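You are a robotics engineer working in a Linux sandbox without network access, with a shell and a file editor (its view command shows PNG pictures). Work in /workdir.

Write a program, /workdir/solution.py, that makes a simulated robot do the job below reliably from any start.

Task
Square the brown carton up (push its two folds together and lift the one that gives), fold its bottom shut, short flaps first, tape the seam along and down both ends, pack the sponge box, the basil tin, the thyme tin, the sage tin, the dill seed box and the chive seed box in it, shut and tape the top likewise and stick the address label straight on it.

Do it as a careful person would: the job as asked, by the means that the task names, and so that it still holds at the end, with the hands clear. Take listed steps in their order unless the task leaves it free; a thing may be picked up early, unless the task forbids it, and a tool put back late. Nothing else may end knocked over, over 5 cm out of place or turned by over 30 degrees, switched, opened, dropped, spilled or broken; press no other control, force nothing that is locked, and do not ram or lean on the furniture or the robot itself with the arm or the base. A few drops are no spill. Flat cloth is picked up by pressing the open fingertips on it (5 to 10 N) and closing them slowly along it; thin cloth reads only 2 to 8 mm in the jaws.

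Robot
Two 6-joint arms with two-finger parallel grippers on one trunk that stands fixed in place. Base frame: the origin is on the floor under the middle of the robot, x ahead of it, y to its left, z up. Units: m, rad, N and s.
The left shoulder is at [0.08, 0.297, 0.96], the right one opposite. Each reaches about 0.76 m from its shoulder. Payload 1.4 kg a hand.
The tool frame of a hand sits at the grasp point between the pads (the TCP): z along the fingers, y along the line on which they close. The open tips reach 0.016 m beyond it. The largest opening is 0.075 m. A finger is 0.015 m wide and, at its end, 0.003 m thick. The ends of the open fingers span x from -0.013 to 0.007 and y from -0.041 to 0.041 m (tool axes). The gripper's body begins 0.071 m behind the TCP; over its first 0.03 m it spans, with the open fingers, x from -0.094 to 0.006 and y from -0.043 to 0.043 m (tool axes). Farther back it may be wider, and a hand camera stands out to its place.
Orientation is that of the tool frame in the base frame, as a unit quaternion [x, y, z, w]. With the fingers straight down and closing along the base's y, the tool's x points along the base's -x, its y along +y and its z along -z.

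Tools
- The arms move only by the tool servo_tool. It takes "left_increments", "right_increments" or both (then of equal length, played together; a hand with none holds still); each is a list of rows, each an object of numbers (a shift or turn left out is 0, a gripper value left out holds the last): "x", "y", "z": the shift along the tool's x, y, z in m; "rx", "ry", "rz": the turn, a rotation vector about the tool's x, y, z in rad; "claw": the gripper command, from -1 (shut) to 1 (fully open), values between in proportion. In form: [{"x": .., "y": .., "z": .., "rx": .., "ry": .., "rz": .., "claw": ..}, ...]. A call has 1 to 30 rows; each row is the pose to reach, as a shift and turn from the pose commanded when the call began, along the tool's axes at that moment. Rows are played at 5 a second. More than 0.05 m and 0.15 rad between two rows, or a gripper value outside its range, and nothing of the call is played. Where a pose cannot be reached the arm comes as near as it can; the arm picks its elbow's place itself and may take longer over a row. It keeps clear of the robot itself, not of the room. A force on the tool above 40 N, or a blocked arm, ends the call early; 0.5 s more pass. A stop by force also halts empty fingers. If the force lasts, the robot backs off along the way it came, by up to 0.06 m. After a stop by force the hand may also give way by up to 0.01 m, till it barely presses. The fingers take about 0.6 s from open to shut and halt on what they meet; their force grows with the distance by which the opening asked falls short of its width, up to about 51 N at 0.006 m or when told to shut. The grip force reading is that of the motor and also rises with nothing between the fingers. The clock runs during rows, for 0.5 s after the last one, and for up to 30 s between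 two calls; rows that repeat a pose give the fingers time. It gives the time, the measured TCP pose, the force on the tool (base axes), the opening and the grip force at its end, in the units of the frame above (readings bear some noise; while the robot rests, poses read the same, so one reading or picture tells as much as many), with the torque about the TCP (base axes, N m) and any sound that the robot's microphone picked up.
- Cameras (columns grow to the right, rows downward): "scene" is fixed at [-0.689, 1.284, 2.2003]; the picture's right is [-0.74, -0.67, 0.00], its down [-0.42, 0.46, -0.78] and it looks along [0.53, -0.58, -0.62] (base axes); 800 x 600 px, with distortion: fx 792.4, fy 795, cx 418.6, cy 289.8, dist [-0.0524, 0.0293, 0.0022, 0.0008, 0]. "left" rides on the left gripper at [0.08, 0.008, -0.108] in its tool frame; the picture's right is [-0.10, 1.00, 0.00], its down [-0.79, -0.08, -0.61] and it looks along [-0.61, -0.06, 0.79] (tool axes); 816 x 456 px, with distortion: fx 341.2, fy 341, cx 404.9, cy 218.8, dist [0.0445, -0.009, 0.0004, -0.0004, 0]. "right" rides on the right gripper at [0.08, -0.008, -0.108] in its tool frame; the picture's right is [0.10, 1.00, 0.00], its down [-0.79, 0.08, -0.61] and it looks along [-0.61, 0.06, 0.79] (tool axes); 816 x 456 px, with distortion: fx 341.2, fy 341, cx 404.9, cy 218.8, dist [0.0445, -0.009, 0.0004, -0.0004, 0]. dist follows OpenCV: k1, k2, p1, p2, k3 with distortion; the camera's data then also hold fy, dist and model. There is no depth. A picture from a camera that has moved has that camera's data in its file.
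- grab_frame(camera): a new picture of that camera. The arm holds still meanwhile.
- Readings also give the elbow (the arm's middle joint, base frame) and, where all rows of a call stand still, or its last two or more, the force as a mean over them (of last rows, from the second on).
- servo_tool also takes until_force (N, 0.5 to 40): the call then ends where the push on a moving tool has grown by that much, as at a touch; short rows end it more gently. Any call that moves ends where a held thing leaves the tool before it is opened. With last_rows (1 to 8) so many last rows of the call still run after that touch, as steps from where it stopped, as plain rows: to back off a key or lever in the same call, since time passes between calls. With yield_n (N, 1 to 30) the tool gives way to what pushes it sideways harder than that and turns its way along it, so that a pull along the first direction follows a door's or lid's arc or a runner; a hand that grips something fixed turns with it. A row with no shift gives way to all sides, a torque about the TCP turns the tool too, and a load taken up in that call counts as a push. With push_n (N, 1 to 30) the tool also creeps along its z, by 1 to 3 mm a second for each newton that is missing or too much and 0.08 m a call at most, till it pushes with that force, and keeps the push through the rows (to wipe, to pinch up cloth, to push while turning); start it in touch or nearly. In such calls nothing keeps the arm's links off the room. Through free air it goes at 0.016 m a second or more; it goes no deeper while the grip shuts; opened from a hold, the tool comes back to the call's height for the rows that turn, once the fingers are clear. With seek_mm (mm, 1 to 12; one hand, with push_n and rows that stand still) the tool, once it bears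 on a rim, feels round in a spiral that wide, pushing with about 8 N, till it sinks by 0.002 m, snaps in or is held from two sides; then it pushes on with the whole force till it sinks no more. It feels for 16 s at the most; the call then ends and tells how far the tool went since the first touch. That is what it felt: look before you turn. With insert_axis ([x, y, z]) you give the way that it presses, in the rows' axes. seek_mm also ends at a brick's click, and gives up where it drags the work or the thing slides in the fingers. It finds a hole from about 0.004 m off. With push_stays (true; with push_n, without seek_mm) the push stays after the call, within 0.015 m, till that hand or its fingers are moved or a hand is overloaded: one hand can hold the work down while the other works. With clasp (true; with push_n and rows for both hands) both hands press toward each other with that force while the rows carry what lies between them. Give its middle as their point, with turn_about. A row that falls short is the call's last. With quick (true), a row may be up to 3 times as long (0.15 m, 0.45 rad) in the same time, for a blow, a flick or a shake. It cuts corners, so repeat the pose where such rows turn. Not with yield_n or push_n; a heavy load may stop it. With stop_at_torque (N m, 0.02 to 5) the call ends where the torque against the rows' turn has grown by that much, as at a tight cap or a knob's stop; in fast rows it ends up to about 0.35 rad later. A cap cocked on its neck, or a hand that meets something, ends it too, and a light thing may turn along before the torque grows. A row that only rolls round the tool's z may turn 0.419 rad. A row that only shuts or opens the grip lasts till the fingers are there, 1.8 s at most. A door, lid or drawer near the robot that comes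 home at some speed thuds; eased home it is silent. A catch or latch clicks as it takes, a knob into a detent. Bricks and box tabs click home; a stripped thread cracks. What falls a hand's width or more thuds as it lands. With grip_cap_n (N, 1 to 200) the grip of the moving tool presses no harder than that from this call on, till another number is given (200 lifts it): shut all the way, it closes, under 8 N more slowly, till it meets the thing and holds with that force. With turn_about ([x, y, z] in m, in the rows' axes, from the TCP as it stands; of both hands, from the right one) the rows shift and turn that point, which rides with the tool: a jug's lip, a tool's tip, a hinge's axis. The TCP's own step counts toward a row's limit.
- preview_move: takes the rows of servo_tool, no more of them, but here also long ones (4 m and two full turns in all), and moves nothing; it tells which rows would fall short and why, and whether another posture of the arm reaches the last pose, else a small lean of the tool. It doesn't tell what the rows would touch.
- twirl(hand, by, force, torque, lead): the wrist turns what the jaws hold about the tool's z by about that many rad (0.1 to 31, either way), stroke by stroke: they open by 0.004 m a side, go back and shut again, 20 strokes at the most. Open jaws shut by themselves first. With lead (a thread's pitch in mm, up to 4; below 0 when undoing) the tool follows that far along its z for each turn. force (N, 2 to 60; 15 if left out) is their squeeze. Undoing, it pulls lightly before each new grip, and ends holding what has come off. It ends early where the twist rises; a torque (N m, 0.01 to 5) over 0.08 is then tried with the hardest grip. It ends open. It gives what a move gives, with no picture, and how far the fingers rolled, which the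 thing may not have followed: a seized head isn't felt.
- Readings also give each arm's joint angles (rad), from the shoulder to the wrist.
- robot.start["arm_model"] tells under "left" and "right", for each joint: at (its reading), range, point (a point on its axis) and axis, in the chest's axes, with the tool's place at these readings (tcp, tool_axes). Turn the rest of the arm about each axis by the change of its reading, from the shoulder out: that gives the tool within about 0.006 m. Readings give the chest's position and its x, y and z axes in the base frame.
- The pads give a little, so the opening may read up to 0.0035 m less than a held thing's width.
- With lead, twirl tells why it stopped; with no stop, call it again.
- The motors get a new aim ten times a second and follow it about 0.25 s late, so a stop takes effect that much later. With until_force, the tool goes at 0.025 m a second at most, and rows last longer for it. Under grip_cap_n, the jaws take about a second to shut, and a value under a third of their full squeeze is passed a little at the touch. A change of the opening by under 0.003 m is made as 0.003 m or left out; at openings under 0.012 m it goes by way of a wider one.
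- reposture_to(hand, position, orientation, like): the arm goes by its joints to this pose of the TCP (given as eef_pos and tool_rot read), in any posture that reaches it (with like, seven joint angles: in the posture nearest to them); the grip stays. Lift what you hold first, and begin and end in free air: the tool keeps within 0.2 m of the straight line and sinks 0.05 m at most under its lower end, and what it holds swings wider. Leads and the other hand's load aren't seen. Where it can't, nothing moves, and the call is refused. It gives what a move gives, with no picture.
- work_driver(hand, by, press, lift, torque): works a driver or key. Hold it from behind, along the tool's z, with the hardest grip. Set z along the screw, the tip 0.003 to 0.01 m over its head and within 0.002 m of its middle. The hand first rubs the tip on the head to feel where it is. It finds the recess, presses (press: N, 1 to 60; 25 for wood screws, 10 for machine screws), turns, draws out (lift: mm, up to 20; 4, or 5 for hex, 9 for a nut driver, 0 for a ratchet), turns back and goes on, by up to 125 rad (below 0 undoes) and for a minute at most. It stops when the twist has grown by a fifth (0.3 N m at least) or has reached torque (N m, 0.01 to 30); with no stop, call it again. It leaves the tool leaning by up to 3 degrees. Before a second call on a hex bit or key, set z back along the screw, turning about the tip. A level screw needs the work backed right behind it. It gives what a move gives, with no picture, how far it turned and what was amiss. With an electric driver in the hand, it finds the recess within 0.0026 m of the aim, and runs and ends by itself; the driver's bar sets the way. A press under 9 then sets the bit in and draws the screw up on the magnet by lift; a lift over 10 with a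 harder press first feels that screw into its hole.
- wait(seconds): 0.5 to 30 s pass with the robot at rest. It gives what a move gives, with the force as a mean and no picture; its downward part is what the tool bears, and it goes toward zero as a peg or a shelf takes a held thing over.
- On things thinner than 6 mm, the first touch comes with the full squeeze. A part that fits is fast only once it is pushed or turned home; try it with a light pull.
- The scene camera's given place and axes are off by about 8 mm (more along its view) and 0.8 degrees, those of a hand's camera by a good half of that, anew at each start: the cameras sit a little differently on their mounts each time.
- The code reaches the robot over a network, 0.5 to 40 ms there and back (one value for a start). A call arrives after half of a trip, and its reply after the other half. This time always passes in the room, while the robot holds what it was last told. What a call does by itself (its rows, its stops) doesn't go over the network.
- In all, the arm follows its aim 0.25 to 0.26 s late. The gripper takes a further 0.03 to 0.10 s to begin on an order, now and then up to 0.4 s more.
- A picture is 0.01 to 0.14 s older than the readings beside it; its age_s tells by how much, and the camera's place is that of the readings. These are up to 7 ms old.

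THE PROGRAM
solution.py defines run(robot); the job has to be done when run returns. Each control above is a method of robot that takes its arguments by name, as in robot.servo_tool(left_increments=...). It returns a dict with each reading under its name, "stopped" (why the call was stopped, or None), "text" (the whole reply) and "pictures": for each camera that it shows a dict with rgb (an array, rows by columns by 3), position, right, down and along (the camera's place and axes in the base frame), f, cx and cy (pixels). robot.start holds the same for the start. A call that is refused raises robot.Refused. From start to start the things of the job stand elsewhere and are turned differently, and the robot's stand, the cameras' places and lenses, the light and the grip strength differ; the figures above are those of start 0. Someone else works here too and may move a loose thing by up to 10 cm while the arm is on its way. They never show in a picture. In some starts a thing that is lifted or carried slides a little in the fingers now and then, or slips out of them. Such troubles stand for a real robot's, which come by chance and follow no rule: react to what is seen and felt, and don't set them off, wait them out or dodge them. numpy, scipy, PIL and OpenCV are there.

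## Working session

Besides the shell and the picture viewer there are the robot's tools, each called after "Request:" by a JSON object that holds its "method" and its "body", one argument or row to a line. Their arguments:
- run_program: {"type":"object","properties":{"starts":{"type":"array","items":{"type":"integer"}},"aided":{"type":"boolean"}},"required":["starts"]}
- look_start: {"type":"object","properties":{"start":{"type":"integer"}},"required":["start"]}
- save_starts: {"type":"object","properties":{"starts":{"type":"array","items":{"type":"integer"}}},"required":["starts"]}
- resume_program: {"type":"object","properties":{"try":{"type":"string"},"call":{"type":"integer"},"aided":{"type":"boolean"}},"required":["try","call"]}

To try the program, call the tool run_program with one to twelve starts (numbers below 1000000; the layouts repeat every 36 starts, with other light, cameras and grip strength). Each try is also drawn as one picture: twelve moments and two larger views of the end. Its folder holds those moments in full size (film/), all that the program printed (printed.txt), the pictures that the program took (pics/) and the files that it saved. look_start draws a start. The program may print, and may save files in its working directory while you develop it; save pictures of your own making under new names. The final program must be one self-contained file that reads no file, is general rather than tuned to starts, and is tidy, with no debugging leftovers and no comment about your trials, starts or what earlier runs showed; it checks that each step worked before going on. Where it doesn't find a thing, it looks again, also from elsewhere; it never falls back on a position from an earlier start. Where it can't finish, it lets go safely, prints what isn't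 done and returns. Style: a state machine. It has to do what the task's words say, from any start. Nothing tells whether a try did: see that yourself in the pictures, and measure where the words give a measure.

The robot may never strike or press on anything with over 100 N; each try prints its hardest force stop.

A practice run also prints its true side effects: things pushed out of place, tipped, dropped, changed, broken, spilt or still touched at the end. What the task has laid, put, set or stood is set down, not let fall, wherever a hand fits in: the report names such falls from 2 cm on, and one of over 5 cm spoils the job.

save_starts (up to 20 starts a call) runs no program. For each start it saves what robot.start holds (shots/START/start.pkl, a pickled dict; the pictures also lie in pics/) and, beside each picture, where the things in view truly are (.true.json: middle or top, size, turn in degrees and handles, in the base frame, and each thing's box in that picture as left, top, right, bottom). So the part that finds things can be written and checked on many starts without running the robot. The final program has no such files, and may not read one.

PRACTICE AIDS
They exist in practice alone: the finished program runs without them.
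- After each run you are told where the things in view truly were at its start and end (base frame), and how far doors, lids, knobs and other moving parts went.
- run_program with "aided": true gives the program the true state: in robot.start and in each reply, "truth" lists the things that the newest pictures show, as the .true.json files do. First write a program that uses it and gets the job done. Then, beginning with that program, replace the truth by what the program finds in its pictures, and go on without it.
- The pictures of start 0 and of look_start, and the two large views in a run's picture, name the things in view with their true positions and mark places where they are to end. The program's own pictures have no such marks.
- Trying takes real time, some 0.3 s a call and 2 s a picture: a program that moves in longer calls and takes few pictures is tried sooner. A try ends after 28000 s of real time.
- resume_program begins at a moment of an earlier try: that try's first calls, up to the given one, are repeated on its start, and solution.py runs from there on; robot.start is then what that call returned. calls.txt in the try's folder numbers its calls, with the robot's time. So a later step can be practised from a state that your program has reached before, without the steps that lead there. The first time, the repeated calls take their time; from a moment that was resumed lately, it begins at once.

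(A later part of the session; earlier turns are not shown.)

```bash
cd /workdir; cat src/a_geometry.py src/b_arms.py
```

```text
"""Square up a carton, tape its bottom, pack it, tape its top and label it."""
import contextlib
import functools
import itertools
import re
from collections import Counter
from dataclasses import dataclass, field, replace
from enum import Enum

import cv2
import numpy as np
from scipy.linalg import block_diag
from scipy.optimize import least_squares
from scipy.spatial import ConvexHull
from scipy.spatial.distance import cdist
from scipy.spatial.transform import Rotation

# ------------------------------------------------------------------ geometry

rad, deg, norm = np.radians, np.degrees, np.linalg.norm
X, Y, Z = np.eye(3)


def vec(*values):
    return np.array(values, float)


def unit(v):
    return np.asarray(v, float) / norm(v)


def wrap(angle, period=2 * np.pi):
    return (angle + period / 2) % period - period / 2


def rot(v):
    return Rotation.from_rotvec(v).as_matrix()


def rotvec(R):
    return Rotation.from_matrix(R).as_rotvec()


def Rx(a):
    c, s = np.cos(a), np.sin(a)
    return np.array([[1.0, 0, 0], [0, c, -s], [0, s, c]])


def Ry(a):
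    c, s = np.cos(a), np.sin(a)
    return np.array([[c, 0, s], [0, 1.0, 0], [-s, 0, c]])


def Rz(a):
    c, s = np.cos(a), np.sin(a)
    return np.array([[c, -s, 0], [s, c, 0], [0, 0, 1.0]])


def axes(z, x):
    """The orientation with this z axis whose x axis is nearest to x."""
    z = unit(z)
    x = unit(np.asarray(x, float) - z * np.dot(z, x))
    return np.column_stack([x, np.cross(z, x), z])


def pose(p=(0, 0, 0), R=np.eye(3)):
    T = np.eye(4)
    T[:3, :3], T[:3, 3] = R, p
    return T


def nudge(x):
    """The pose given by a shift and a rotation vector."""
    return pose(x[:3], rot(x[3:6]))


def inv(T):
    return pose(-T[:3, :3].T @ T[:3, 3], T[:3, :3].T)


def apply(T, points):
    return np.asarray(points, float) @ T[:3, :3].T + T[:3, 3]


def shifted(T, d):
    return pose(T[:3, 3] + d, T[:3, :3])


def raised(T, height):
    return shifted(T, Z * height)


def yaw_of(T):
    return np.arctan2(T[1, 0], T[0, 0])


def apart(A, B):
    """Distance and angle between two poses."""
    cosine = (np.trace(A[:3, :3].T @ B[:3, :3]) - 1) / 2
    return norm(A[:3, 3] - B[:3, 3]), np.arccos(np.clip(cosine, -1, 1))


def blend(A, B, t):
    turn = rotvec(A[:3, :3].T @ B[:3, :3])
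    return pose(A[:3, 3] + (B[:3, 3] - A[:3, 3]) * t, A[:3, :3] @ rot(turn * t))


def grid(*ranges):
    return np.array(list(itertools.product(*ranges)), float)


def balls(points, radius=0.0):
    """Spheres as rows of x, y, z, radius."""
    points = np.atleast_2d(points)
    return np.c_[points, np.full(len(points), radius)]


def carried(T, spheres):
    return np.c_[apply(T, spheres[:, :3]), spheres[:, 3]]


def between(spheres, others):
    return (cdist(spheres[:, :3], others[:, :3]) - spheres[:, 3:] - others[:, 3]).min()


def box_distance(points, T, half):
    """Signed distance of points from the box with pose T."""
    d = np.abs((points - T[:3, 3]) @ T[:3, :3]) - half
    return norm(np.maximum(d, 0), axis=1) + np.minimum(d.max(1), 0)


# ------------------------------------------------------------------ the arms

LEFT, RIGHT = HANDS = ('left', 'right')
SIDE = {LEFT: 1.0, RIGHT: -1.0}
OTHER = {LEFT: RIGHT, RIGHT: LEFT}
DOWN = np.diag([-1.0, 1.0, -1.0])
LIMITS = np.array([[-2.58, 3.02], [-1.536, 2.06], [0.035, 3.054], [-1.536, 1.536], [0.035, 3.107], [-2.06, 2.06]])
UPPER_ARM, FOREARM, WRIST_LINK = 0.264, vec(-0.06, 0, 0.245), 0.074
WRIST_TO_TCP = vec(0.044, 0, 0.1663)
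FINGERTIP = vec(0, 0, 0.016)
JAW = 0.075
STIFFNESS = vec(350, 350, 300, 11, 10.5, 11)
RESTING = vec(0, 0.2, 1.7, 1.24, 1.57, 0)
LEVERS = vec(0.45, 0.45, 0.35, 0.25, 0.2, 0.15)


def shoulder(hand):
    return vec(0.06, 0.3 * SIDE[hand], 0.96)


def chain(hand, q):
    """The joints' places, the wrist link's orientation and the tool pose."""
    mirror = -SIDE[hand]
    A = Rz(mirror * q[0])
    top = shoulder(hand) + 0.02 * A[:, 0]
    elbow = top + A @ Ry(q[1])[:, 2] * UPPER_ARM
    knuckle = elbow + A @ Ry(q[1] + q[2]) @ FOREARM
    link = A @ Ry(q[1] + q[2] + q[3])
    wrist = knuckle + link[:, 2] * WRIST_LINK
    R = link @ Rx(mirror * (q[4] - np.pi / 2)) @ Rz(mirror * q[5])
    return (top, elbow, knuckle, wrist), link, pose(wrist + R @ WRIST_TO_TCP, R)


def forward(hand, q):
    return chain(hand, q)[2]


def solve(hand, T):
    """Joint angles for a tool pose, and how far each, and the arm's stretch, keeps from its limit."""
    mirror, R = -SIDE[hand], T[:3, :3]
    wrist = T[:3, 3] - R @ WRIST_TO_TCP - shoulder(hand)
    azimuth = np.arctan2(wrist[1], wrist[0])
    M = Rz(-azimuth) @ R
    pitch = wrap(np.arctan2(M[0, 2], M[2, 2]) - 2.1) + 2.1
    out = np.hypot(*wrist[:2]) - 0.02 - WRIST_LINK * np.sin(pitch)
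    up = wrist[2] - WRIST_LINK * np.cos(pitch)
    a, b, d = UPPER_ARM, norm(FOREARM), np.hypot(out, up)
    bend = np.arccos(np.clip((d * d - a * a - b * b) / (2 * a * b), -1, 1))
    lift = np.arctan2(out, up) - np.arctan2(b * np.sin(bend), a + b * np.cos(bend))
    elbow = bend + np.arctan2(-FOREARM[0], FOREARM[2])
    swing = np.arcsin(np.clip(-M[1, 2], -1, 1))
    q = vec(mirror * azimuth, lift, elbow, pitch - lift - elbow, mirror * swing + np.pi / 2,
            mirror * np.arctan2(M[1, 0], M[1, 1]))
    return q, np.r_[np.minimum(q - LIMITS[:, 0], LIMITS[:, 1] - q), (a + b - 0.002 - d) * 10]


def inverse(hand, T):
    q, margins = solve(hand, T)
    return q, margins.min()


def joint_axes(hand, q):
    (top, elbow, knuckle, wrist), link, T = chain(hand, q)
    mirror, across = -SIDE[hand], link[:, 1]
    origins = np.array([shoulder(hand), top, elbow, knuckle, wrist, wrist])
    return origins, np.array([mirror * Z, across, across, across, mirror * link[:, 0], mirror * T[:3, 2]]), T


def torques(hand, q, point, force):
    origins, directions, _ = joint_axes(hand, q)
    return np.cross(directions, point - origins) @ force


RESTING_LEVERS = {hand: torques(hand, RESTING, forward(hand, RESTING)[:3, 3], np.eye(3)).T for hand in HANDS}


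def droop(hand, q):
    """What the arm's own weight bends each joint beyond its reading."""
    origins, directions, T = joint_axes(hand, q)
    centres = np.r_[(origins[1:4] + origins[2:5]) / 2, [origins[4], origins[4] + T[:3, :3] @ vec(0.005, 0, 0.07)]]
    weights = 9.81 * vec(1.4, 1.0, 0.45, 0.4, 0.75) * (np.arange(1, 6) >= np.arange(6)[:, None])
    moments = weights @ centres - weights.sum(1)[:, None] * origins
    torque = (np.cross(Z, moments) * directions).sum(1)
    return rad(vec(0, 0.03, 0.03, 0.3, 0.3, 0) * torque + vec(0, 0.05, 0.1, 0.15, 0.15, 0.15) * np.tanh(torque / 0.05))


def actual(hand, q, errors):
    """The tool's pose at readings q, given the joints' errors and the tool's shift in the resting posture."""
    return shifted(forward(hand, q + errors[:6] + droop(hand, q)), errors[6:9] - RESTING_LEVERS[hand] @ errors[:6])


def pressing(hand, T, force, point=FINGERTIP):
    """The pose to command so that the soft arm stands at T while a point of the tool exerts a force."""
    q = inverse(hand, T)[0]
    bent = q + torques(hand, q, apply(T, point), np.asarray(force, float)) / STIFFNESS
    return forward(hand, bent) @ inv(forward(hand, q)) @ T


def reachable(hand, T):
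    """T itself, or the pose nearest to it that the arm can take."""
    q, margin = inverse(hand, T)
    if margin > 0.008:
        return T

    def miss(q):
        P = forward(hand, q)
        return np.r_[P[:3, 3] - T[:3, 3], 0.015 * rotvec(P[:3, :3] @ T[:3, :3].T)]

    low, high = LIMITS[:, 0] + 0.008, LIMITS[:, 1] - 0.008
    low[2] = 0.45
    return forward(hand, least_squares(miss, np.clip(q, low + 1e-4, high - 1e-4), bounds=(low, high), max_nfev=25).x)


@functools.lru_cache(maxsize=None)
def hand_parts(width):
    """Spheres round each finger, the plate behind them, the motor and the camera, in the tool's frame."""
    steps = np.linspace(0, 1, 7)[:, None]
    fingers = [np.concatenate([vec(x0, side * (width / 2 + y0), 0.016) * (1 - steps) + vec(x1, side * (width / 2 + y1), -0.056) * steps
                               for x0, x1 in ((0.007, 0.007), (-0.004, -0.045), (-0.014, -0.096))
                               for y0, y1 in ((0, 0), (0.003, 0.028))]) for side in (-1, 1)]
    slide = 0.045 + 0.28 * width
    plate = grid(np.linspace(-0.094, 0.006, 5), np.linspace(-slide, slide, 5), (-0.06, -0.086))
    camera = apply(pose((0.087, 0, -0.117), Ry(-0.656)), grid((-0.012, 0.012), (-0.02, 0, 0.02), (-0.003, 0.003)))
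    return [*map(balls, fingers), balls(plate), balls(grid([-0.044], [0], (-0.11, -0.14, -0.17)), 0.032),
            balls(np.r_[grid((0, 0.025, 0.05), [0], [-0.123]), camera], 0.012)]


def arm_parts(hand, q):
    """The tool's pose, and spheres round the upper arm, the forearm and the wrist."""
    (top, elbow, knuckle, wrist), link, T = chain(hand, q)
    steps, back = np.linspace(0, 1, 7)[:, None], link[:, 0]
    return T, [balls(top + (elbow - top) * steps[2:], 0.05), balls(elbow + (knuckle - elbow) * steps[1:], 0.045),
               balls([wrist, wrist - 0.04 * back, wrist - 0.07 * back, (knuckle + wrist) / 2 - 0.06 * back], 0.036)]


def camera_mount(hand, errors=np.zeros(15)):
    side = SIDE[hand]
    R = axes((-0.609, -0.059 * side, 0.791), (-0.097 * side, 0.9953, 0))
    return pose((0.08, 0.008 * side, -0.1077), R) @ nudge(errors[9:])
```

```bash
cd /workdir; cat src/c_rig.py src/e_things.py
```

```text
# ------------------------------------------------------------------ moving

TABLE = 0.74
ROW_TIME = 0.2
NO_FORCE, NO_LOAD = np.zeros(3), np.zeros((0, 4))


class Trouble(Exception):
    """A step did not work."""


class Slipped(Trouble):
    """A held thing left the fingers."""


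class Rig:
    """Both arms, in calibrated poses, and what they must keep clear of."""

    def __init__(self, robot):
        self.robot = robot
        self.reply = robot.start
        self.errors = {hand: np.zeros(15) for hand in HANDS}
        self.aim = {hand: self.at(hand) for hand in HANDS}
        self.loads = dict.fromkeys(HANDS, NO_LOAD)
        self.obstacles = {'table': (pose((0.7, 0, TABLE - 0.3)), vec(0.5, 1.2, 0.3)),
                          'stand': (pose((0, 0, 0.868)), vec(0.14, 0.48, 0.028)),
                          'column': (pose((0, 0, 0.5)), vec(0.1, 0.1, 0.35)),
                          'mast': (pose((-0.04, 0, 1.3)), vec(0.03, 0.03, 0.4))}
        self.random = np.random.default_rng(0)

    def calibrate(self, errors):
        told = {hand: self.told(hand, self.aim[hand]) for hand in HANDS}
        self.errors = dict(zip(HANDS, errors))
        self.aim = {hand: self.true(hand, told[hand]) for hand in HANDS}

    def true(self, hand, T):
        """Where the tool is when the motors read T."""
        q = inverse(hand, T)[0]
        return actual(hand, q, self.errors[hand]) @ inv(forward(hand, q)) @ T

    def told(self, hand, T):
        """What the motors read when the tool is at T."""
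        guess = T
        for _ in range(3):
            guess = guess @ inv(self.true(hand, guess)) @ T
        return guess

    def reading(self, hand):
        return pose(self.reply[hand + '_eef_pos'], Rotation.from_quat(self.reply[hand + '_tool_rot']).as_matrix())

    def at(self, hand):
        return self.true(hand, self.reading(hand))

    def joints(self, hand):
        return np.delete(self.reply[hand + '_joint angles'], 2)

    def width(self, hand):
        return self.reply[hand + '_gripper_width']

    def force(self, hand):
        return np.array(self.reply[hand + '_contact_force'])

    def margin(self, hand, T):
        """How far the joints keep from their limits with the tool at T."""
        return inverse(hand, self.told(hand, T))[1]

    def play(self, rows, opening=None, **options):
        """Play rows of {hand: pose}; opening is {hand: metres between the jaws}, with 0 for shut."""
        for first in range(0, len(rows), 30):
            part = rows[first:first + 30]
            sent = {hand: [reachable(hand, self.told(hand, row[hand])) for row in part] for hand in part[0]}
            increments = {}
            for hand, poses in sent.items():
                back = inv(self.told(hand, self.aim[hand]))
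                steps = [np.r_[D[:3, 3], rotvec(D[:3, :3])].tolist() for D in (back @ T for T in poses)]
                claw = {'claw': min(2 * float(opening[hand]) / JAW - 1, 1)} if hand in (opening or ()) else {}
                increments[hand + '_increments'] = [dict(zip(('x', 'y', 'z', 'rx', 'ry', 'rz'), s), **claw) for s in steps]
            try:
                self.reply = self.robot.servo_tool(**increments, **options)
            except self.robot.Refused as refusal:
                raise Trouble(f'a move was refused: {refusal}')
            stopped, short = self.reply['stopped'], re.search(r'out of reach.*?row (\d+)', self.reply['text'])
            for hand, poses in sent.items():
                self.aim[hand] = self.at(hand) if stopped else self.true(hand, poses[int(short.group(1)) - 1 if short else -1])
            if stopped or short:
                raise (Slipped if 'left the tool' in (stopped or '') else Trouble)(stopped or 'a pose was out of reach')

    def move(self, *stops, speed=0.1, turn=0.5, dwell=0, **options):
        """Move the hands together in straight lines through stops of {hand: pose}."""
        rows, last = [], {hand: self.aim[hand] for stop in stops for hand in stop}
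        for stop in stops:
            goal = {**last, **stop}
            seconds = max(max(vec(*apart(last[hand], goal[hand])) / (speed, turn)) for hand in goal)
            count = max(1, int(np.ceil(seconds / ROW_TIME - 0.01)))
            rows += [{hand: blend(last[hand], goal[hand], k / count) for hand in goal} for k in range(1, count + 1)]
            last = goal
        self.play(rows + [last] * dwell, **options)

    def follow(self, hand, *poses, **options):
        self.move(*({hand: T} for T in poses), **options)

    def grip(self, hand, opening, force=200):
        self.play([{hand: self.aim[hand]}] * 5, {hand: opening}, grip_cap_n=force)

    def wait(self, seconds):
        self.reply = self.robot.wait(seconds=seconds)

    def picture(self, hand):
        return self.robot.grab_frame(camera=hand)['pictures'][hand]

    def parts(self, hand):
        T, links = arm_parts(hand, inverse(hand, self.at(hand))[0])
        return links + [carried(T, part) for part in hand_parts(round(self.width(hand), 3))]

    def shape(self, hand, q, width=None):
        T, links = arm_parts(hand, q)
        tool = np.concatenate([*hand_parts(round(self.width(hand) if width is None else width, 3)), self.loads[hand]])
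        return np.concatenate([*links, carried(T, tool)])

    def gaps(self, spheres, boxes):
        return np.min([box_distance(spheres[:, :3], *box) for box in boxes], axis=0) - spheres[:, 3]

    def around(self, ignore=()):
        return [box for name, box in self.obstacles.items() if not name.startswith(ignore)]

    def clearance(self, hand, q, width=None, ignore=(), other=None):
        """The least distance of an arm from the obstacles and from the other arm's spheres."""
        spheres = self.shape(hand, q, width)
        gap = self.gaps(spheres, self.around(ignore)).min()
        if other is None:
            return gap
        return min(gap, between(spheres, other) - 0.01)

    def eased(self, hand, T, point, boxes, width=0.0, room=0.01, hold=1.0):
        """The pose near T that is within reach and leaves room to the boxes; a point of the tool is held in place."""
        def moved(x):
            return T @ pose(point) @ nudge(x) @ pose(-point)

        def faults(x):
            q, margins = solve(hand, moved(x))
            tight = np.maximum(room - self.gaps(self.shape(hand, q, width), boxes), 0)
            return np.r_[hold * x[:3], 0.025 * x[3:], tight, 0.3 * np.maximum(0.08 - margins, 0)]

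        if not faults(np.zeros(6)).any():
            return T
        return moved(least_squares(faults, np.zeros(6), x_scale=[0.1] * 3 + [1] * 3, max_nfev=20, ftol=1e-3).x)

    def poised(self, hand, T, force=NO_FORCE, point=FINGERTIP, width=0.0):
        """The command that has a point of the tool, placed as at T, exert a force on the carton."""
        T = self.eased(hand, T, point, self.around(('carton', 'table')), width, room=0.008, hold=5)
        return pressing(hand, T, force, point)

    def standing(self, hand):
        return self.shape(hand, inverse(hand, self.at(hand))[0])

    def plan(self, hand, start, goal, width):
        """Joint waypoints from start to goal that keep clear of everything, or None."""
        other = self.standing(OTHER[hand])
        ends = [(q, self.clearance(hand, q, width, other=other)) for q in (start, goal)]

        def length(a, b):
            return norm((a - b) * LEVERS, axis=-1)

        def free(a, b):
            for q in np.linspace(a, b, int(length(a, b) / 0.015) + 2)[1:]:
                need = min(0.035, *(gap + 0.15 * length(q, end) for end, gap in ends)) - 0.004
                if self.clearance(hand, q, width, other=other) < need:
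                    return False
            return True

        if free(start, goal):
            return [start, goal]
        trees = [[start]], [[goal]]
        low = np.maximum(np.minimum(start, goal) - 0.9, LIMITS[:, 0] + 0.09)
        high = np.minimum(np.maximum(start, goal) + 0.9, LIMITS[:, 1] - 0.09)
        for attempt in range(1500):
            grown, far = trees[attempt % 2], trees[1 - attempt % 2]
            sample = self.random.uniform(low, high)
            branch = min(grown, key=lambda path: length(path[-1], sample))
            q = branch[-1] + (sample - branch[-1]) * min(1, 0.12 / length(branch[-1], sample))
            if not free(branch[-1], q):
                continue
            grown.append(branch + [q])
            near = min(far, key=lambda path: length(path[-1], q))
            if free(q, near[-1]):
                path = (grown[-1] + near[::-1])[::-1 if attempt % 2 else 1]
                short = [start]
                while len(path) > 1:
                    skip = next(k for k in range(len(path) - 1, 0, -1) if k == 1 or free(path[0], path[k]))
                    path = path[skip:]
                    short.append(path[0])
                return short
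        return None

    def travel(self, hand, T, opening=None, speed=0.22, dwell=0):
        """Take a hand through free air to T, setting its jaws on the way."""
        T = self.true(hand, reachable(hand, self.told(hand, T)))
        width = max(self.width(hand), opening or 0)
        path = self.plan(hand, inverse(hand, self.aim[hand])[0], inverse(hand, T)[0], width)
        if path is None:
            raise Trouble(f'no free way for the {hand} hand')
        rows = []
        for a, b in zip(path, path[1:]):
            fine = [forward(hand, q) for q in np.linspace(a, b, 21)]
            seconds = 20 * max(max(vec(*apart(A, B)) / (speed, 3 * speed)) for A, B in zip(fine, fine[1:]))
            pace = np.ones(int(seconds / ROW_TIME) + 3)
            pace[[1, -2]], pace[[0, -1]] = 0.7, 0.35
            rows += [{hand: forward(hand, a + (b - a) * t)} for t in np.cumsum(pace) / pace.sum()]
        self.play(rows + rows[-1:] * dwell, None if opening is None else {hand: opening})

    def back_off(self, hand, room=0.03):
        """Draw a hand straight away from whatever it is near."""
        for _ in range(3):
            T, other = self.at(hand), self.standing(OTHER[hand])

            def clear(T):
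                q, margin = inverse(hand, T)
                return self.clearance(hand, q, other=other) + min(margin, 0)

            if clear(T) > room:
                return
            ways = [Z, -T[:3, 2]] + [unit(Rz(a) @ vec(1, 0, up)) for a in rad(range(0, 360, 45)) for up in (0.2, 1.2)]
            way = max(ways, key=lambda way: sum(clear(shifted(T, way * step)) for step in (0.01, 0.02, 0.04)))
            with contextlib.suppress(Trouble):
                self.follow(hand, shifted(T, way * 0.04), speed=0.06)


# ------------------------------------------------------------------ the things on the table

WALL, END = 0.0785, 0.1135  # half the carton's outer width and length
BOARD, FLAP, HEIGHT = 0.0035, 0.075, 0.1
BOTTOM_UP, UPRIGHT = TABLE + 0.176, TABLE + 0.103  # heights of the upper crease
TRAY_TOP = TABLE + 0.009
TRAY = vec(0.095, 0.135, 0.0045)

GUN_HEIGHT, HANDLE_WIDTH = TABLE + 0.038, 0.022
ROLLER, GUN_CENTRE, GUN_WEIGHT = vec(0.141, -0.05, 0), vec(0.035, 0, -0.005), vec(0, 0, 2.9)
GUN_SHAPE = np.r_[balls(grid(np.linspace(-0.137, -0.02, 6), [-0.017], [0]), 0.017),
                  balls([(0.04 + 0.03 * np.cos(a), 0.012 + 0.03 * np.sin(a), 0) for a in rad(range(0, 360, 45))], 0.027),
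                  balls(grid((0.1, 0.125), [-0.04], [0]), 0.027)]
LABEL = vec(0.057, 0.038, 0)
LABEL_ON_FEEDER = pose((-0.005, -0.137, 0.046))  # from the tape gun's place
LABEL_PLACE = pose((-0.036, 0, 0.003), Rz(np.pi / 2))  # from the middle of the carton's top


@dataclass(eq=False)
class Ware:
    """One of the goods: its size, its place on the tray, and where it goes in the carton."""
    name: str
    size: np.ndarray
    on_tray: tuple
    across: float
    along: tuple
    base: float = 0.0

    @property
    def round(self):
        return self.size[0] == self.size[1]


TIN, SEED_BOX = vec(0.05, 0.05, 0.032), vec(0.06, 0.042, 0.024)
WARES = [Ware('sponge box', vec(0.08, 0.052, 0.042), (-0.047, 0.082), -0.008, (0.005, 0.005)),
         Ware('basil tin', TIN, (0.05, -0.088), 0.04, (0.032, 0.032)),
         Ware('thyme tin', TIN, (0.05, 0), 0.04, (-0.02, 0.03)),
         Ware('sage tin', TIN, (0.05, 0.088), 0.04, (-0.023, -0.023)),
         Ware('dill seed box', SEED_BOX, (-0.047, -0.09), 0.039, (0, 0), base=0.03),
         Ware('chive seed box', SEED_BOX, (-0.047, -0.008), -0.03, (0, 0), base=0.04)]


def standing_at(x, y, yaw, z=TABLE):
    return pose((x, y, z), Rz(yaw))


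def on_table(T):
    return standing_at(T[0, 3], T[1, 3], yaw_of(T))


def corners(half):
    return grid(*((-h, h) if h else [0] for h in half))


class Lie(Enum):
    """How the carton rests on the table."""
    TUBE = 'on a long wall, open at both ends'
    BOTTOM_UP = 'bottom up'
    ON_SIDE = 'on a long wall, with its bottom shut'
    UPRIGHT = 'upright'


@dataclass
class Carton:
    """The carton's place on the table, how far it is opened, and how far its upper flaps are folded in."""
    place: np.ndarray
    lie: Lie = Lie.TUBE
    opening: float = rad(2)
    flaps: np.ndarray = field(default_factory=lambda: np.zeros(4))  # far, left, near, right

    @property
    def crease(self):
        return raised(self.place, (BOTTOM_UP if self.lie is Lie.BOTTOM_UP else UPRIGHT) - TABLE)

    @property
    def bounds(self):
        """The lowest and highest corner of a box round it, in the frame of its place."""
        reach = HEIGHT / 2 + FLAP
        if self.lie is Lie.TUBE:
            over, up = 0.152 * np.cos(self.opening), 0.152 * np.sin(self.opening)
            return vec(-reach, -END - max(over, 0), 0), vec(reach, END - min(over, 0), up + 2 * BOARD)
        if self.lie is Lie.ON_SIDE:
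            return vec(-reach, -END, 0), vec(HEIGHT / 2 + BOARD, END, 2 * WALL)
        return vec(-WALL, -END, 0), vec(WALL, END, self.crease[2, 3] - TABLE + max(FLAP * np.cos(self.flaps.min()), BOARD))


class Bench:
    """What is known of the things on the table, kept as the rig's obstacles."""

    def __init__(self, rig):
        self.obstacles = rig.obstacles
        self.marks = np.zeros((0, 2))
        self.station = self.gun = self.carton = None
        self.wares = {}

    def stands_on_table(self, T, half):
        self.marks = np.r_[self.marks, apply(T, corners(half))[:, :2]]

    def on_the_table(self, points):
        """How far points lie inside the part of the table that things were seen to stand on."""
        planes = ConvexHull(self.marks).equations
        return -(points[:, :2] @ planes[:, :2].T + planes[:, 2]).max()

    def set_poster(self, foot):
        self.obstacles['poster'] = foot @ pose(R=Ry(rad(30))) @ pose((0.1, 0, 0.15)), vec(0.1, 0.215, 0.155)
        self.stands_on_table(foot, (0, 0.21, 0))

    def set_tray(self, T):
        self.obstacles['tray'] = raised(on_table(T), TRAY[2]), TRAY
        self.stands_on_table(T, TRAY)

    def set_station(self, T):
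        """T is the tape gun's own place, on a board that it shares with the label feeder."""
        self.station = T
        board = T @ pose((0, -0.068, -0.0335)), vec(0.165, 0.135, 0.0045)
        edge = apply(board[0], corners(board[1]))[:, 1].min()
        self.obstacles.update({'board': board, 'feeder': (T @ pose((0.008, -0.137, 0.01)), vec(0.075, 0.06, 0.039)),
                               'wall': (pose((0.5, edge - 0.265, 1.2)), vec(1, 0.2, 1))})
        self.stands_on_table(*board)

    def set_gun(self, T):
        self.gun = T
        self.forget('gun')
        if T is not None:
            self.obstacles.update({'gun roll': (T @ pose((0.04, 0.012, 0)), vec(0.05, 0.05, 0.029)),
                                   'gun nose': (T @ pose((0.11, -0.035, 0)), vec(0.045, 0.03, 0.029)),
                                   'gun handle': (T @ pose((-0.08, -0.017, 0)), vec(0.073, 0.013, 0.018))})

    def set_ware(self, ware, T):
        self.wares[ware.name] = T
        self.forget(ware.name)
        if T is not None:
            self.obstacles[ware.name] = T, ware.size / 2

    def set_carton(self, carton):
        self.carton = carton
        low, high = carton.bounds
        self.obstacles['carton'] = carton.place @ pose((low + high) / 2), (high - low) / 2

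    def forget(self, prefix):
        for name in [name for name in self.obstacles if name.startswith(prefix)]:
            del self.obstacles[name]
```

```bash
cd /workdir; cat src/d_sight.py src/f_eyes.py src/g_touches.py
```

```text
# ------------------------------------------------------------------ pictures and calibration

ERROR_SIZES = np.r_[rad([0.25, 0.4, 0.6, 2.5, 1.5, 1.5]), [0.003] * 3, [0.003, 0.003, 0.004], rad([0.6] * 3)]
WOBBLE = np.r_[[0.0006] * 3, rad([0.12] * 3)]


class View:
    """A hand camera's picture and the pose that it was taken from."""

    def __init__(self, picture, hand, q, errors, opening, other_arm):
        self.rgb, self.hand, self.q, self.opening, self.other_arm = picture['rgb'], hand, q, opening, other_arm
        self.lens = np.array([[picture['f'], 0, picture['cx']], [0, picture['fy'], picture['cy']], [0, 0, 1]])
        self.dist = np.array(picture['dist'], float)
        self.place(errors)

    def place(self, errors):
        self.pose = actual(self.hand, self.q, errors) @ camera_mount(self.hand, errors)
        return self.pose

    def slopes(self, pixels):
        return cv2.undistortPoints(np.array(pixels, float).reshape(-1, 1, 2), self.lens, self.dist).reshape(-1, 2)

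    def rays(self, pixels):
        slopes = self.slopes(pixels)
        return np.c_[slopes, np.ones(len(slopes))] @ self.pose[:3, :3].T

    def at_height(self, pixels, height):
        rays, eye = self.rays(pixels), self.pose[:3, 3]
        return eye + rays * ((height - eye[2]) / rays[:, 2:])

    def project(self, points):
        """Pixels of points; far outside the picture for those that the lens does not cover."""
        x, y, depth = np.moveaxis((np.asarray(points, float) - self.pose[:3, 3]) @ self.pose[:3, :3], -1, 0)
        x, y = (a / np.maximum(depth, 1e-4) for a in (x, y))
        k1, k2, p1, p2, k3 = self.dist
        r = x * x + y * y
        gain = 1 + r * (k1 + r * (k2 + r * k3))
        bent = np.stack([x * gain + 2 * p1 * x * y + p2 * (r + 2 * x * x), y * gain + 2 * p2 * x * y + p1 * (r + 2 * y * y)], -1)
        covered = r < 1.3 * norm(self.lens[:2, 2] / self.lens[0, 0]) ** 2
        return np.where(covered[..., None], bent * self.lens.diagonal()[:2] + self.lens[:2, 2], -1e4)


def find_tracks(views):
    """Marks seen in three or more views, each as rows of view number and the two slopes of its ray."""
    sift = cv2.SIFT_create(nfeatures=2500, contrastThreshold=0.012)
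    greys = [cv2.cvtColor(view.rgb, cv2.COLOR_RGB2GRAY) for view in views]
    spots, marks = [], []
    for grey, view in zip(greys, views):
        same = np.array([g for g, other in zip(greys, views) if other.hand == view.hand])
        gripper = (np.percentile(same, 80, axis=0) < 0.55 * np.median(same) + 15).astype('uint8')
        gripper[420:] = 1
        free = cv2.resize(1 - cv2.dilate(gripper, np.ones((11, 11))), None, fx=2, fy=2)
        even = np.clip(grey * (120 / np.median(grey)), 0, 255).astype('uint8')
        keys, words = sift.detectAndCompute(cv2.resize(even, None, fx=2, fy=2, interpolation=cv2.INTER_CUBIC), free)
        spots.append(view.slopes(np.array([key.pt for key in keys]) / 2 - 0.375))
        marks.append(np.sqrt(words / words.sum(1, keepdims=True)))
    parent = {}

    def root(a):
        while parent.setdefault(a, a) != a:
            a = parent[a]
        return a

    for i, j in itertools.combinations(range(len(views)), 2):
        likeness = marks[i] @ marks[j].T
        rows, best = np.arange(len(likeness)), likeness.argmax(1)
        mutual, top = likeness.argmax(0)[best] == rows, likeness[rows, best]
        likeness[rows, best] = 0
        good = np.flatnonzero(mutual & (1 - top < 0.6 * (1 - likeness.max(1))))
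        if len(good) >= 15:
            fits = cv2.findEssentialMat(spots[i][good], spots[j][best[good]], np.eye(3), cv2.RANSAC, 0.999, 0.0024)[1]
            for a in good[fits.ravel() > 0] if fits is not None and fits.sum() >= 12 else ():
                parent[root((i, a))] = root((j, best[a]))
    groups = {}
    for a in list(parent):
        groups.setdefault(root(a), []).append(a)
    return [np.array([(i, *spots[i][k]) for i, k in group]) for group in groups.values()
            if len({i for i, _ in group}) == len(group) >= 3]


def meeting_point(eyes, rays):
    """Where rays come nearest to each other, and how well that is defined."""
    rays = rays / norm(rays, axis=1, keepdims=True)
    across = np.eye(3) - rays[:, :, None] * rays[:, None, :]
    total = across.sum(0)
    return np.linalg.solve(total + 1e-9 * np.eye(3), np.einsum('nij,nj->i', across, eyes)), np.linalg.eigvalsh(total)[0]


def adjust(views, tracks):
    """Bundle adjustment: both arms' errors, the marks' places and how many marks each view shows."""
    count, arms = len(views), [HANDS.index(view.hand) for view in views]
    errors, wobble = np.zeros((2, 15)), np.zeros((count, 6))

    def cameras():
        return np.array([view.place(errors[arm]) @ nudge(w) for view, arm, w in zip(views, arms, wobble)])

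    C, points, seen = cameras(), [], []
    for track in tracks:
        i = track[:, 0].astype(int)
        rays = np.einsum('nij,nj->ni', C[i, :3, :3], np.c_[track[:, 1:], np.ones(len(i))])
        point, spread = meeting_point(C[i, :3, 3], rays)
        if spread > 0.02 and 0.2 < point[0] < 1.2 and 0.6 < point[2] < 1.3 and (((point - C[i, :3, 3]) * rays).sum(1) > 0.1).all():
            seen.append(np.c_[track, np.full(len(i), len(points))])
            points.append(point)
    if len(points) < 50:
        raise Trouble('too few marks to calibrate on')
    seen, points = np.concatenate(seen), np.array(points)
    i, slopes, j = seen[:, 0].astype(int), seen[:, 1:3], seen[:, 3].astype(int)
    sizes, pixel = np.r_[ERROR_SIZES, ERROR_SIZES, np.tile(WOBBLE, count)], 0.5 / views[0].lens[0, 0]
    for step in range(22):
        C = cameras()
        local = np.einsum('nji,nj->ni', C[i, :3, :3], points[j] - C[i, :3, 3])
        depth = np.maximum(local[:, 2:], 0.05)
        miss = (local[:, :2] / depth - slopes) / pixel
        weight = 1 / (1 + (norm(miss, axis=1) / max(1.2, 60 * 0.7 ** step)) ** 2)
        lens = np.concatenate([np.eye(2) / depth[:, None], (-local[:, :2] / depth ** 2)[:, :, None]], axis=2) / pixel
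        by_camera = np.concatenate([-lens, np.cross(lens, local[:, None])], axis=2)
        by_point = lens @ C[i, :3, :3].transpose(0, 2, 1)
        Wc, Wp = (J.transpose(0, 2, 1) * weight[:, None, None] for J in (by_camera, by_point))
        Hp, gp = np.tile(10 * np.eye(3), (len(points), 1, 1)), np.zeros((len(points), 3))
        Hc, gc, joint = np.zeros((count, 6, 6)), np.zeros((count, 6)), np.zeros((len(points), count, 6, 3))
        np.add.at(Hp, j, Wp @ by_point)
        np.add.at(gp, j, (Wp @ miss[:, :, None])[..., 0])
        np.add.at(Hc, i, Wc @ by_camera)
        np.add.at(gc, i, (Wc @ miss[:, :, None])[..., 0])
        joint[j, i] = Wc @ by_point
        joint, Hp = joint.reshape(len(points), count * 6, 3), np.linalg.inv(Hp)
        H = block_diag(*Hc) - np.tensordot(joint @ Hp, joint, ([0, 2], [0, 2]))
        g = gc.ravel() - np.einsum('pij,pj->i', joint @ Hp, gp)
        M = np.c_[np.zeros((count * 6, 30)), np.eye(count * 6)]
        for k, (view, arm) in enumerate(zip(views, arms)):
            moved = [view.place(errors[arm] + change) for change in np.eye(15) * 1e-5]
            moved = inv(view.place(errors[arm])) @ moved
            M[k * 6:k * 6 + 6, arm * 15:arm * 15 + 15] = np.c_[moved[:, :3, 3], rotvec(moved[:, :3, :3])].T / 1e-5
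        change = -np.linalg.solve(M.T @ H @ M + np.diag(sizes ** -2), M.T @ g + np.r_[errors.ravel(), wobble.ravel()] / sizes ** 2)
        errors += change[:30].reshape(2, 15)
        wobble += change[30:].reshape(count, 6)
        points -= np.einsum('pij,pj->pi', Hp, gp + np.einsum('pji,j->pi', joint, M @ change))
    for view, camera in zip(views, cameras()):
        view.pose = camera
    return errors, points[np.bincount(j, weight > 0.5) >= 3], np.bincount(i, weight > 0.5, count)


# ------------------------------------------------------------------ looking

# Where anything may be until the table has been seen.
UNSEEN = {'unseen things': (pose((0.65, 0, TABLE)), vec(0.42, 0.8, 0.1)),
          'unseen poster': (pose((0.8, 0.05, TABLE), Ry(rad(30))), vec(0.2, 0.42, 0.5)),
          'unseen wall': (pose((0.5, -0.68, 1.2)), vec(1, 0.2, 1))}
REST = {LEFT: pose((0.29, 0.46, 0.99), Rz(0.4) @ DOWN), RIGHT: pose((0.33, -0.33, 0.98), DOWN)}


class Eyes:
    """Takes the hands' cameras to where they can see a thing, and tells the bench where it is."""

    def __init__(self, rig, bench):
        self.rig, self.bench = rig, bench

    def snap(self, hand):
        rig = self.rig
        picture = rig.picture(hand)
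        return View(picture, hand, rig.joints(hand), rig.errors[hand], rig.width(hand), rig.parts(OTHER[hand]))

    def vantage(self, hand, centre, distance, azimuth, elevation):
        """A free pose in which the hand's camera sees a point from about this far, this side and this high."""
        rig, back = self.rig, inv(camera_mount(hand))
        other, now = rig.standing(OTHER[hand]), inverse(hand, rig.aim[hand])[0]
        changes = grid(rad(range(-75, 76, 15)), rad(range(-24, 25, 12)), (-0.15, 0, 0.15), rad(range(-75, 76, 25)))
        found = []
        for cost, (turn, rise, far, roll) in sorted(zip(norm(changes * (1, 1.3, 2, 0.4), axis=1), changes.tolist())):
            if found and cost > min(found)[0]:
                break
            R = Rz(azimuth + turn) @ Ry(-elevation - rise)
            T = pose(centre + R[:, 0] * distance * (1 + far), axes(-R[:, 0], R[:, 1]) @ Rz(roll) @ Rx(-0.15)) @ back
            q, margin = inverse(hand, rig.told(hand, T)) if inverse(hand, T)[1] > 0 else (None, 0)
            if margin > 0.06 and rig.clearance(hand, q, JAW, other=other) > 0.035:
                found.append((cost + 0.5 * norm((q - now) * LEVERS), len(found), T))
        return min(found)[2] if found else None

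    def look(self, centre, distance, ways):
        """Pictures of a point by {hand: (azimuth, elevation)}, with the azimuth counted toward the hand's side."""
        for hand, (azimuth, elevation) in ways.items():
            T = self.vantage(hand, centre, distance, SIDE[hand] * rad(azimuth), rad(elevation))
            if T is not None:
                self.rig.travel(hand, T, JAW, dwell=2)
        return [self.snap(hand) for hand in ways]

    def tour(self, hand, count):
        """Pictures of the leaflet behind the work, from postures as different as there is room for."""
        rig, postures, views = self.rig, [], []
        other, mount = rig.standing(OTHER[hand]), camera_mount(hand)
        while len(postures) < count:
            place = rig.random.uniform((0.3, -0.12, 0.88), (0.55, 0.4, 1.1)) * (1, SIDE[hand], 1)
            T = pose(place, rot(rig.random.normal(0, 0.5, 3)) @ Ry(-0.45) @ DOWN)
            (q, margin), C = inverse(hand, T), T @ mount
            if margin > 0.15 and unit((0.66, 0.05, 0.8) - C[:3, 3]) @ C[:3, 2] > 0.88 and rig.clearance(hand, q, other=other) > 0.05:
                postures.append(q)
        while postures:
            q = postures.pop(int(norm(postures - rig.joints(hand), axis=1).argmin()))
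            with contextlib.suppress(Trouble):
                rig.travel(hand, forward(hand, q), dwell=2)
                views.append(self.snap(hand))
        return views

    def calibrate(self):
        """Look the table over with both hands and learn the arms' errors; gives the views of the table and the marks seen."""
        rig, table, views = self.rig, [], []
        rig.obstacles.update(UNSEEN)
        rig.travel(RIGHT, REST[RIGHT])
        for hand, side in SIDE.items():
            for across, azimuth, elevation in ((0.37, 180, 65), (0.37, 235, 50), (0.2, 180, 55), (0.02, 180, 62), (0.02, 125, 55)):
                table += self.look(vec(0.47, across * side, TABLE), 0.4, {hand: (azimuth, elevation)})
            views += self.tour(hand, 18)
            rig.travel(hand, REST[hand])
        errors, marks, _ = adjust(table + views, find_tracks(table + views))
        rig.calibrate(errors)
        return table, views, marks
# ------------------------------------------------------------------ how the hands meet the things
# A touch is a tool pose and the force that its fingertip exerts, both in the carton's frame: x across
# the carton and away from the robot, y along it to the left, z up.


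def fingertip(p, R, point=FINGERTIP):
    return pose(p, R) @ pose(-np.asarray(point))


def leaning(hand, lean, pitch=0.0):
    """Fingers down, with the wrist leaning out to the hand's own side."""
    return Ry(pitch) @ Rx(-SIDE[hand] * lean) @ DOWN


def on_flat(height, force=0.0):
    """Both hands on top of the flat carton."""
    return {hand: (fingertip((-0.01, 0.105 * side - 0.075, height), leaning(hand, 0.35, -0.15)), -Z * force)
            for hand, side in SIDE.items()}


def at_folds(angle, force=0.0, gap=0.0, height=0.0):
    """The left hand stops one fold of the flat carton while the right one lifts the other by an angle.

    At first the fingers stand nearly upright, so that they neither slip over the folds nor wedge them shut."""
    stop = vec(-0.01, 0.112 + gap, 0.001)
    fold = vec(-0.01, -0.11 - gap - 0.152 * np.cos(angle), max(0.152 * np.sin(angle), 0.004))
    push, seat = unit(stop - fold) * force, -Z * (2 + force / 5) * (height == 0)
    left, right = (np.interp(deg(angle), (25, 50), leans) for leans in ((0.3, 0.5), (0.15, 0.6)))
    return {LEFT: (fingertip(stop + Z * height, leaning(LEFT, left, -0.15)), seat - push),
            RIGHT: (fingertip(fold + Z * height, leaning(RIGHT, right, -0.15)), push)}


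def rising(lying, goal, angle, lift=0.0):
    """The middle of the open tube on its way from lying to standing, with z toward its bottom flaps."""
    height = WALL * np.cos(angle) + (HEIGHT / 2 + FLAP) * np.sin(angle) + lift
    return raised(blend(lying, goal, angle / (np.pi / 2)), height) @ pose(R=Ry(angle - np.pi / 2))


def on_flap(hand, slant, tilt=0.0, drop=0.0, depth=0.028):
    """The jaws round the edge of the tube's upper long flap, in the frame that rising gives."""
    side = SIDE[hand]
    R = axes((0, -side * np.sin(slant), -np.cos(slant)), (0, side * np.cos(slant), -np.sin(slant)))
    return pose((WALL - BOARD / 2, side * 0.04, HEIGHT / 2 + FLAP), Ry(tilt)) @ pose((drop, 0, -depth), R)


def flipping(hand, slant, lying, goal):
    """The poses that stand the tube up: lift the flap's edge with open jaws, then pinch it and turn it upright."""
    start, caged = rising(lying, goal, 0), rad(30)
    reach = [start @ on_flap(hand, slant, caged, depth=depth) for depth in (-0.035, 0.028)]
    tip = [rising(lying, goal, a) @ on_flap(hand, slant, caged - a, 0.02) for a in np.linspace(0, caged, 3)]
    pinch = rising(lying, goal, caged) @ on_flap(hand, slant, depth=0.02)
    turn = [rising(lying, goal, a, 0.025) @ on_flap(hand, slant, depth=0.02) for a in np.linspace(caged, np.pi / 2, 6)]
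    return reach, tip, pinch, turn


def at_ends(gap=0.0, force=0.0, height=-0.022):
    """The closed fingertips on the two short walls."""
    return {hand: (fingertip((0, side * (END + 0.003 + gap), height), leaning(hand, rad(30), 0.3 * side - 0.4)),
                   -Y * side * force) for hand, side in SIDE.items()}


def on_short_flaps(angle, force=0.0, gap=0.0):
    touches, lean = {}, rad(np.interp(deg(angle), (0, 90, 140, 160), (30, 15, 0, -4)))
    for hand, side in SIDE.items():
        out, along = vec(0, side * np.cos(angle), np.sin(angle)), vec(0, -side * np.sin(angle), np.cos(angle))
        radius = np.interp(deg(angle), (90, 170), (0.052, 0.044))
        p = vec(-0.032, side * (END - BOARD / 2), 0) + along * radius + out * (0.005 + gap)
        touches[hand] = fingertip(p, leaning(hand, lean)), -out * force
    return touches


def on_long_flap(hand, angle, radius, force=NO_FORCE, gap=0.0):
    """The left hand works the far flap and the right hand the near one; a force's x points inward."""
    side = SIDE[hand]
    out, along = vec(side * np.cos(angle), 0, np.sin(angle)), vec(-side * np.sin(angle), 0, np.cos(angle))
    p = vec(side * (WALL - BOARD / 2), 0, 0) + along * radius + out * (0.002 + gap)
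    if hand == LEFT:
        R = leaning(hand, rad(45), -angle / 9)
    else:
        R = leaning(hand, rad(45), angle / 9 - rad(25)) @ Rz(-np.pi / 2)
    return fingertip(p, R, (0.007, -side * 0.003, 0.016)), force * vec(-side, 1, 1)


def astride(height=0.0, force=NO_FORCE):
    """The left hand's open fingers on both long flaps."""
    return {LEFT: (fingertip((0, 0.05, 0.004 + height), leaning(LEFT, rad(15)) @ Rz(np.pi / 2), (0.007, 0, 0.016)), force)}


def on_corner(height=0.0, force=0.0):
    """Both left fingertips, edge on so that they don't sink in, on the far corner of the top and out of the tape gun's way."""
    R = Rz(rad(50)) @ Ry(rad(64)) @ DOWN @ Rz(rad(178))
    return {LEFT: (fingertip((0.058, 0.055, 0.003 + height), R, (0.007, 0, 0.016)), -Z * force)}


def on_axle(x, z, pitch, gap=0.0, force=0.0):
    """The closed fingertips as an axle through the short walls, for the carton to swing on."""
    return {hand: (fingertip((x - 0.004 * side, side * (END + 0.002 + gap), z), leaning(hand, rad(38), pitch)),
                   force * vec(0, -side, 0.07)) for hand, side in SIDE.items()}


def on_seam(along, height, lean=0.0):
    """The tape gun with its roller so far along the seam and over the top, leaning forward by some degrees."""
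    return pose((0, along, 0.003 + height), Rx(-rad(lean)) @ np.column_stack([-Z, -Y, -X])) @ pose(-ROLLER)


def parked(station):
    """The gun turned on its board so that the right hand can take it either way round."""
    return station @ pose((-0.12, 0.015, 0), Rz(rad(60))) @ pose((-0.04, -0.012, 0))


# The right tool in the gun's frame: for moving it about, and for taping with its nose down.
CARRYING_HOLDS = [pose((-0.068, -0.017, 0), Ry(-lean) @ DOWN) for lean in (0.55, 0.4, 0.25, 0.1)]
TAPING_HOLD = pose((-0.045, -0.017, 0), DOWN @ Rz(np.pi))


def bearing(G, hold, force=NO_FORCE):
    """The right hand's command for having the gun at G, with its roller exerting a force."""
    T, back = G @ hold, inv(hold)
    return pressing(RIGHT, T, GUN_WEIGHT, apply(back, GUN_CENTRE)) @ inv(T) @ pressing(RIGHT, T, force, apply(back, ROLLER))


def packing_lean(along):
    """The hand fits in the carton only if it leans the more, the farther along it reaches."""
    return rad(5) + 6.5 * along


def on_ware(ware, lean):
    return fingertip((0, 0, ware.size[2] / 2 - 0.015), Ry(-lean) @ np.diag([1.0, -1, -1]))


def in_carton(ware, lean, across, along, height):
    """The left tool holding a ware so high over the carton's floor, in the floor's frame."""
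    R = Rz(np.pi / 2) @ Rx(-8 * across) @ Ry(lean - packing_lean(along))
    return pose((across, along, height + ware.size[2] / 2), R) @ on_ware(ware, lean)


def shaft(floor):
    """The open carton's walls and flaps, as boxes."""
    sides = ((WALL - BOARD, END), (END - BOARD, WALL)) * 2
    return [(floor @ pose(R=Rz(k * np.pi / 2)) @ pose((inside + 0.03, 0, 0.085)), vec(0.03, span + 0.06, 0.085))
            for k, (inside, span) in enumerate(sides)]


def on_label(along=0.0, height=0.0):
    """The right jaws round the label's free end, pointing down along it, in the label's frame."""
    R = Ry(rad(40)) @ Rz(rad(-18)) @ np.column_stack([Y, Z, X])
    return fingertip((along - 0.045, 0, height), R, (-0.003, 0, 0.016))


def unrolling(slope, height=0.0):
    """The right hand holding the label taut at a slope in degrees, with its other end stuck where it belongs."""
    return raised(LABEL_PLACE, height) @ on_label(0.0897 - 0.087 * np.cos(rad(slope)), 0.0103 + 0.087 * np.sin(rad(slope)))


def smoothing(along, height=0.0, force=0.0):
    return {LEFT: (fingertip(apply(LABEL_PLACE, (along, 0, height)), leaning(LEFT, rad(30))), -Z * force)}


# What the hands must be able to reach in each step.
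SQUARING = [at_folds(0, gap=0.008), at_folds(rad(45))]
SQUARED = [at_folds(rad(75)), *({LEFT: (T, NO_FORCE)} for T in flipping(LEFT, rad(30), pose(), pose())[0])]
FOLDING_YAWS = (0, 10, 20)
FOLDING = [on_short_flaps(0, gap=0.02), on_short_flaps(rad(90)),
           {hand: on_long_flap(hand, 0, 0.061, gap=0.02) for hand in HANDS},
           {hand: on_long_flap(hand, 0, -0.015, gap=0.015) for hand in HANDS}]
TAPING = [on_seam(-0.15, -0.06), on_seam(-0.16, 0.03), on_seam(-0.11, 0.018), on_seam(0.03, 0.012, 26), on_seam(0.125, 0.012, 52),
          on_seam(0.125, -0.066, 33), on_seam(0.155, -0.04, 40), on_seam(0.15, 0.035, 45)]
# The axle's place and the hands' pitch where a quarter turn begins, at its top and at its end.
FIRST_QUARTER = (-0.055, 0.125, rad(-55)), (-0.016, 0.195, rad(10)), (0, 0.132, rad(10))
SECOND_QUARTER = (-0.045, WALL, rad(-30)), (-0.035, 0.138, rad(10)), (-0.033, 0.095, rad(10))
TURNING = [on_axle(x, z + TABLE - BOTTOM_UP, pitch, 0.02) for x, z, pitch in FIRST_QUARTER + SECOND_QUARTER[::2]]
PACKING = [{LEFT: (raised(in_carton(ware, 0, ware.across, ware.along[0], ware.base), TABLE + 0.008 - UPRIGHT), NO_FORCE)}
           for ware in (WARES[0], WARES[1], WARES[5])]
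LABELLING = [{RIGHT: (unrolling(slope, height), NO_FORCE)} for slope, height in ((52, 0.05), (2, 0))] + [smoothing(-0.05)]
# The closed fingers push the first ware against the near wall.
MAKING_ROOM = [fingertip((across, 0.006, height), Rz(np.pi / 2) @ Rx(roll) @ Ry(-0.1) @ np.diag([1.0, -1, -1]))
               for across, height, roll in ((0.035, 0.06, -0.15), (0.035, 0.026, -0.15), (-0.014, 0.026, 0.05), (0, 0.07, 0))]
```

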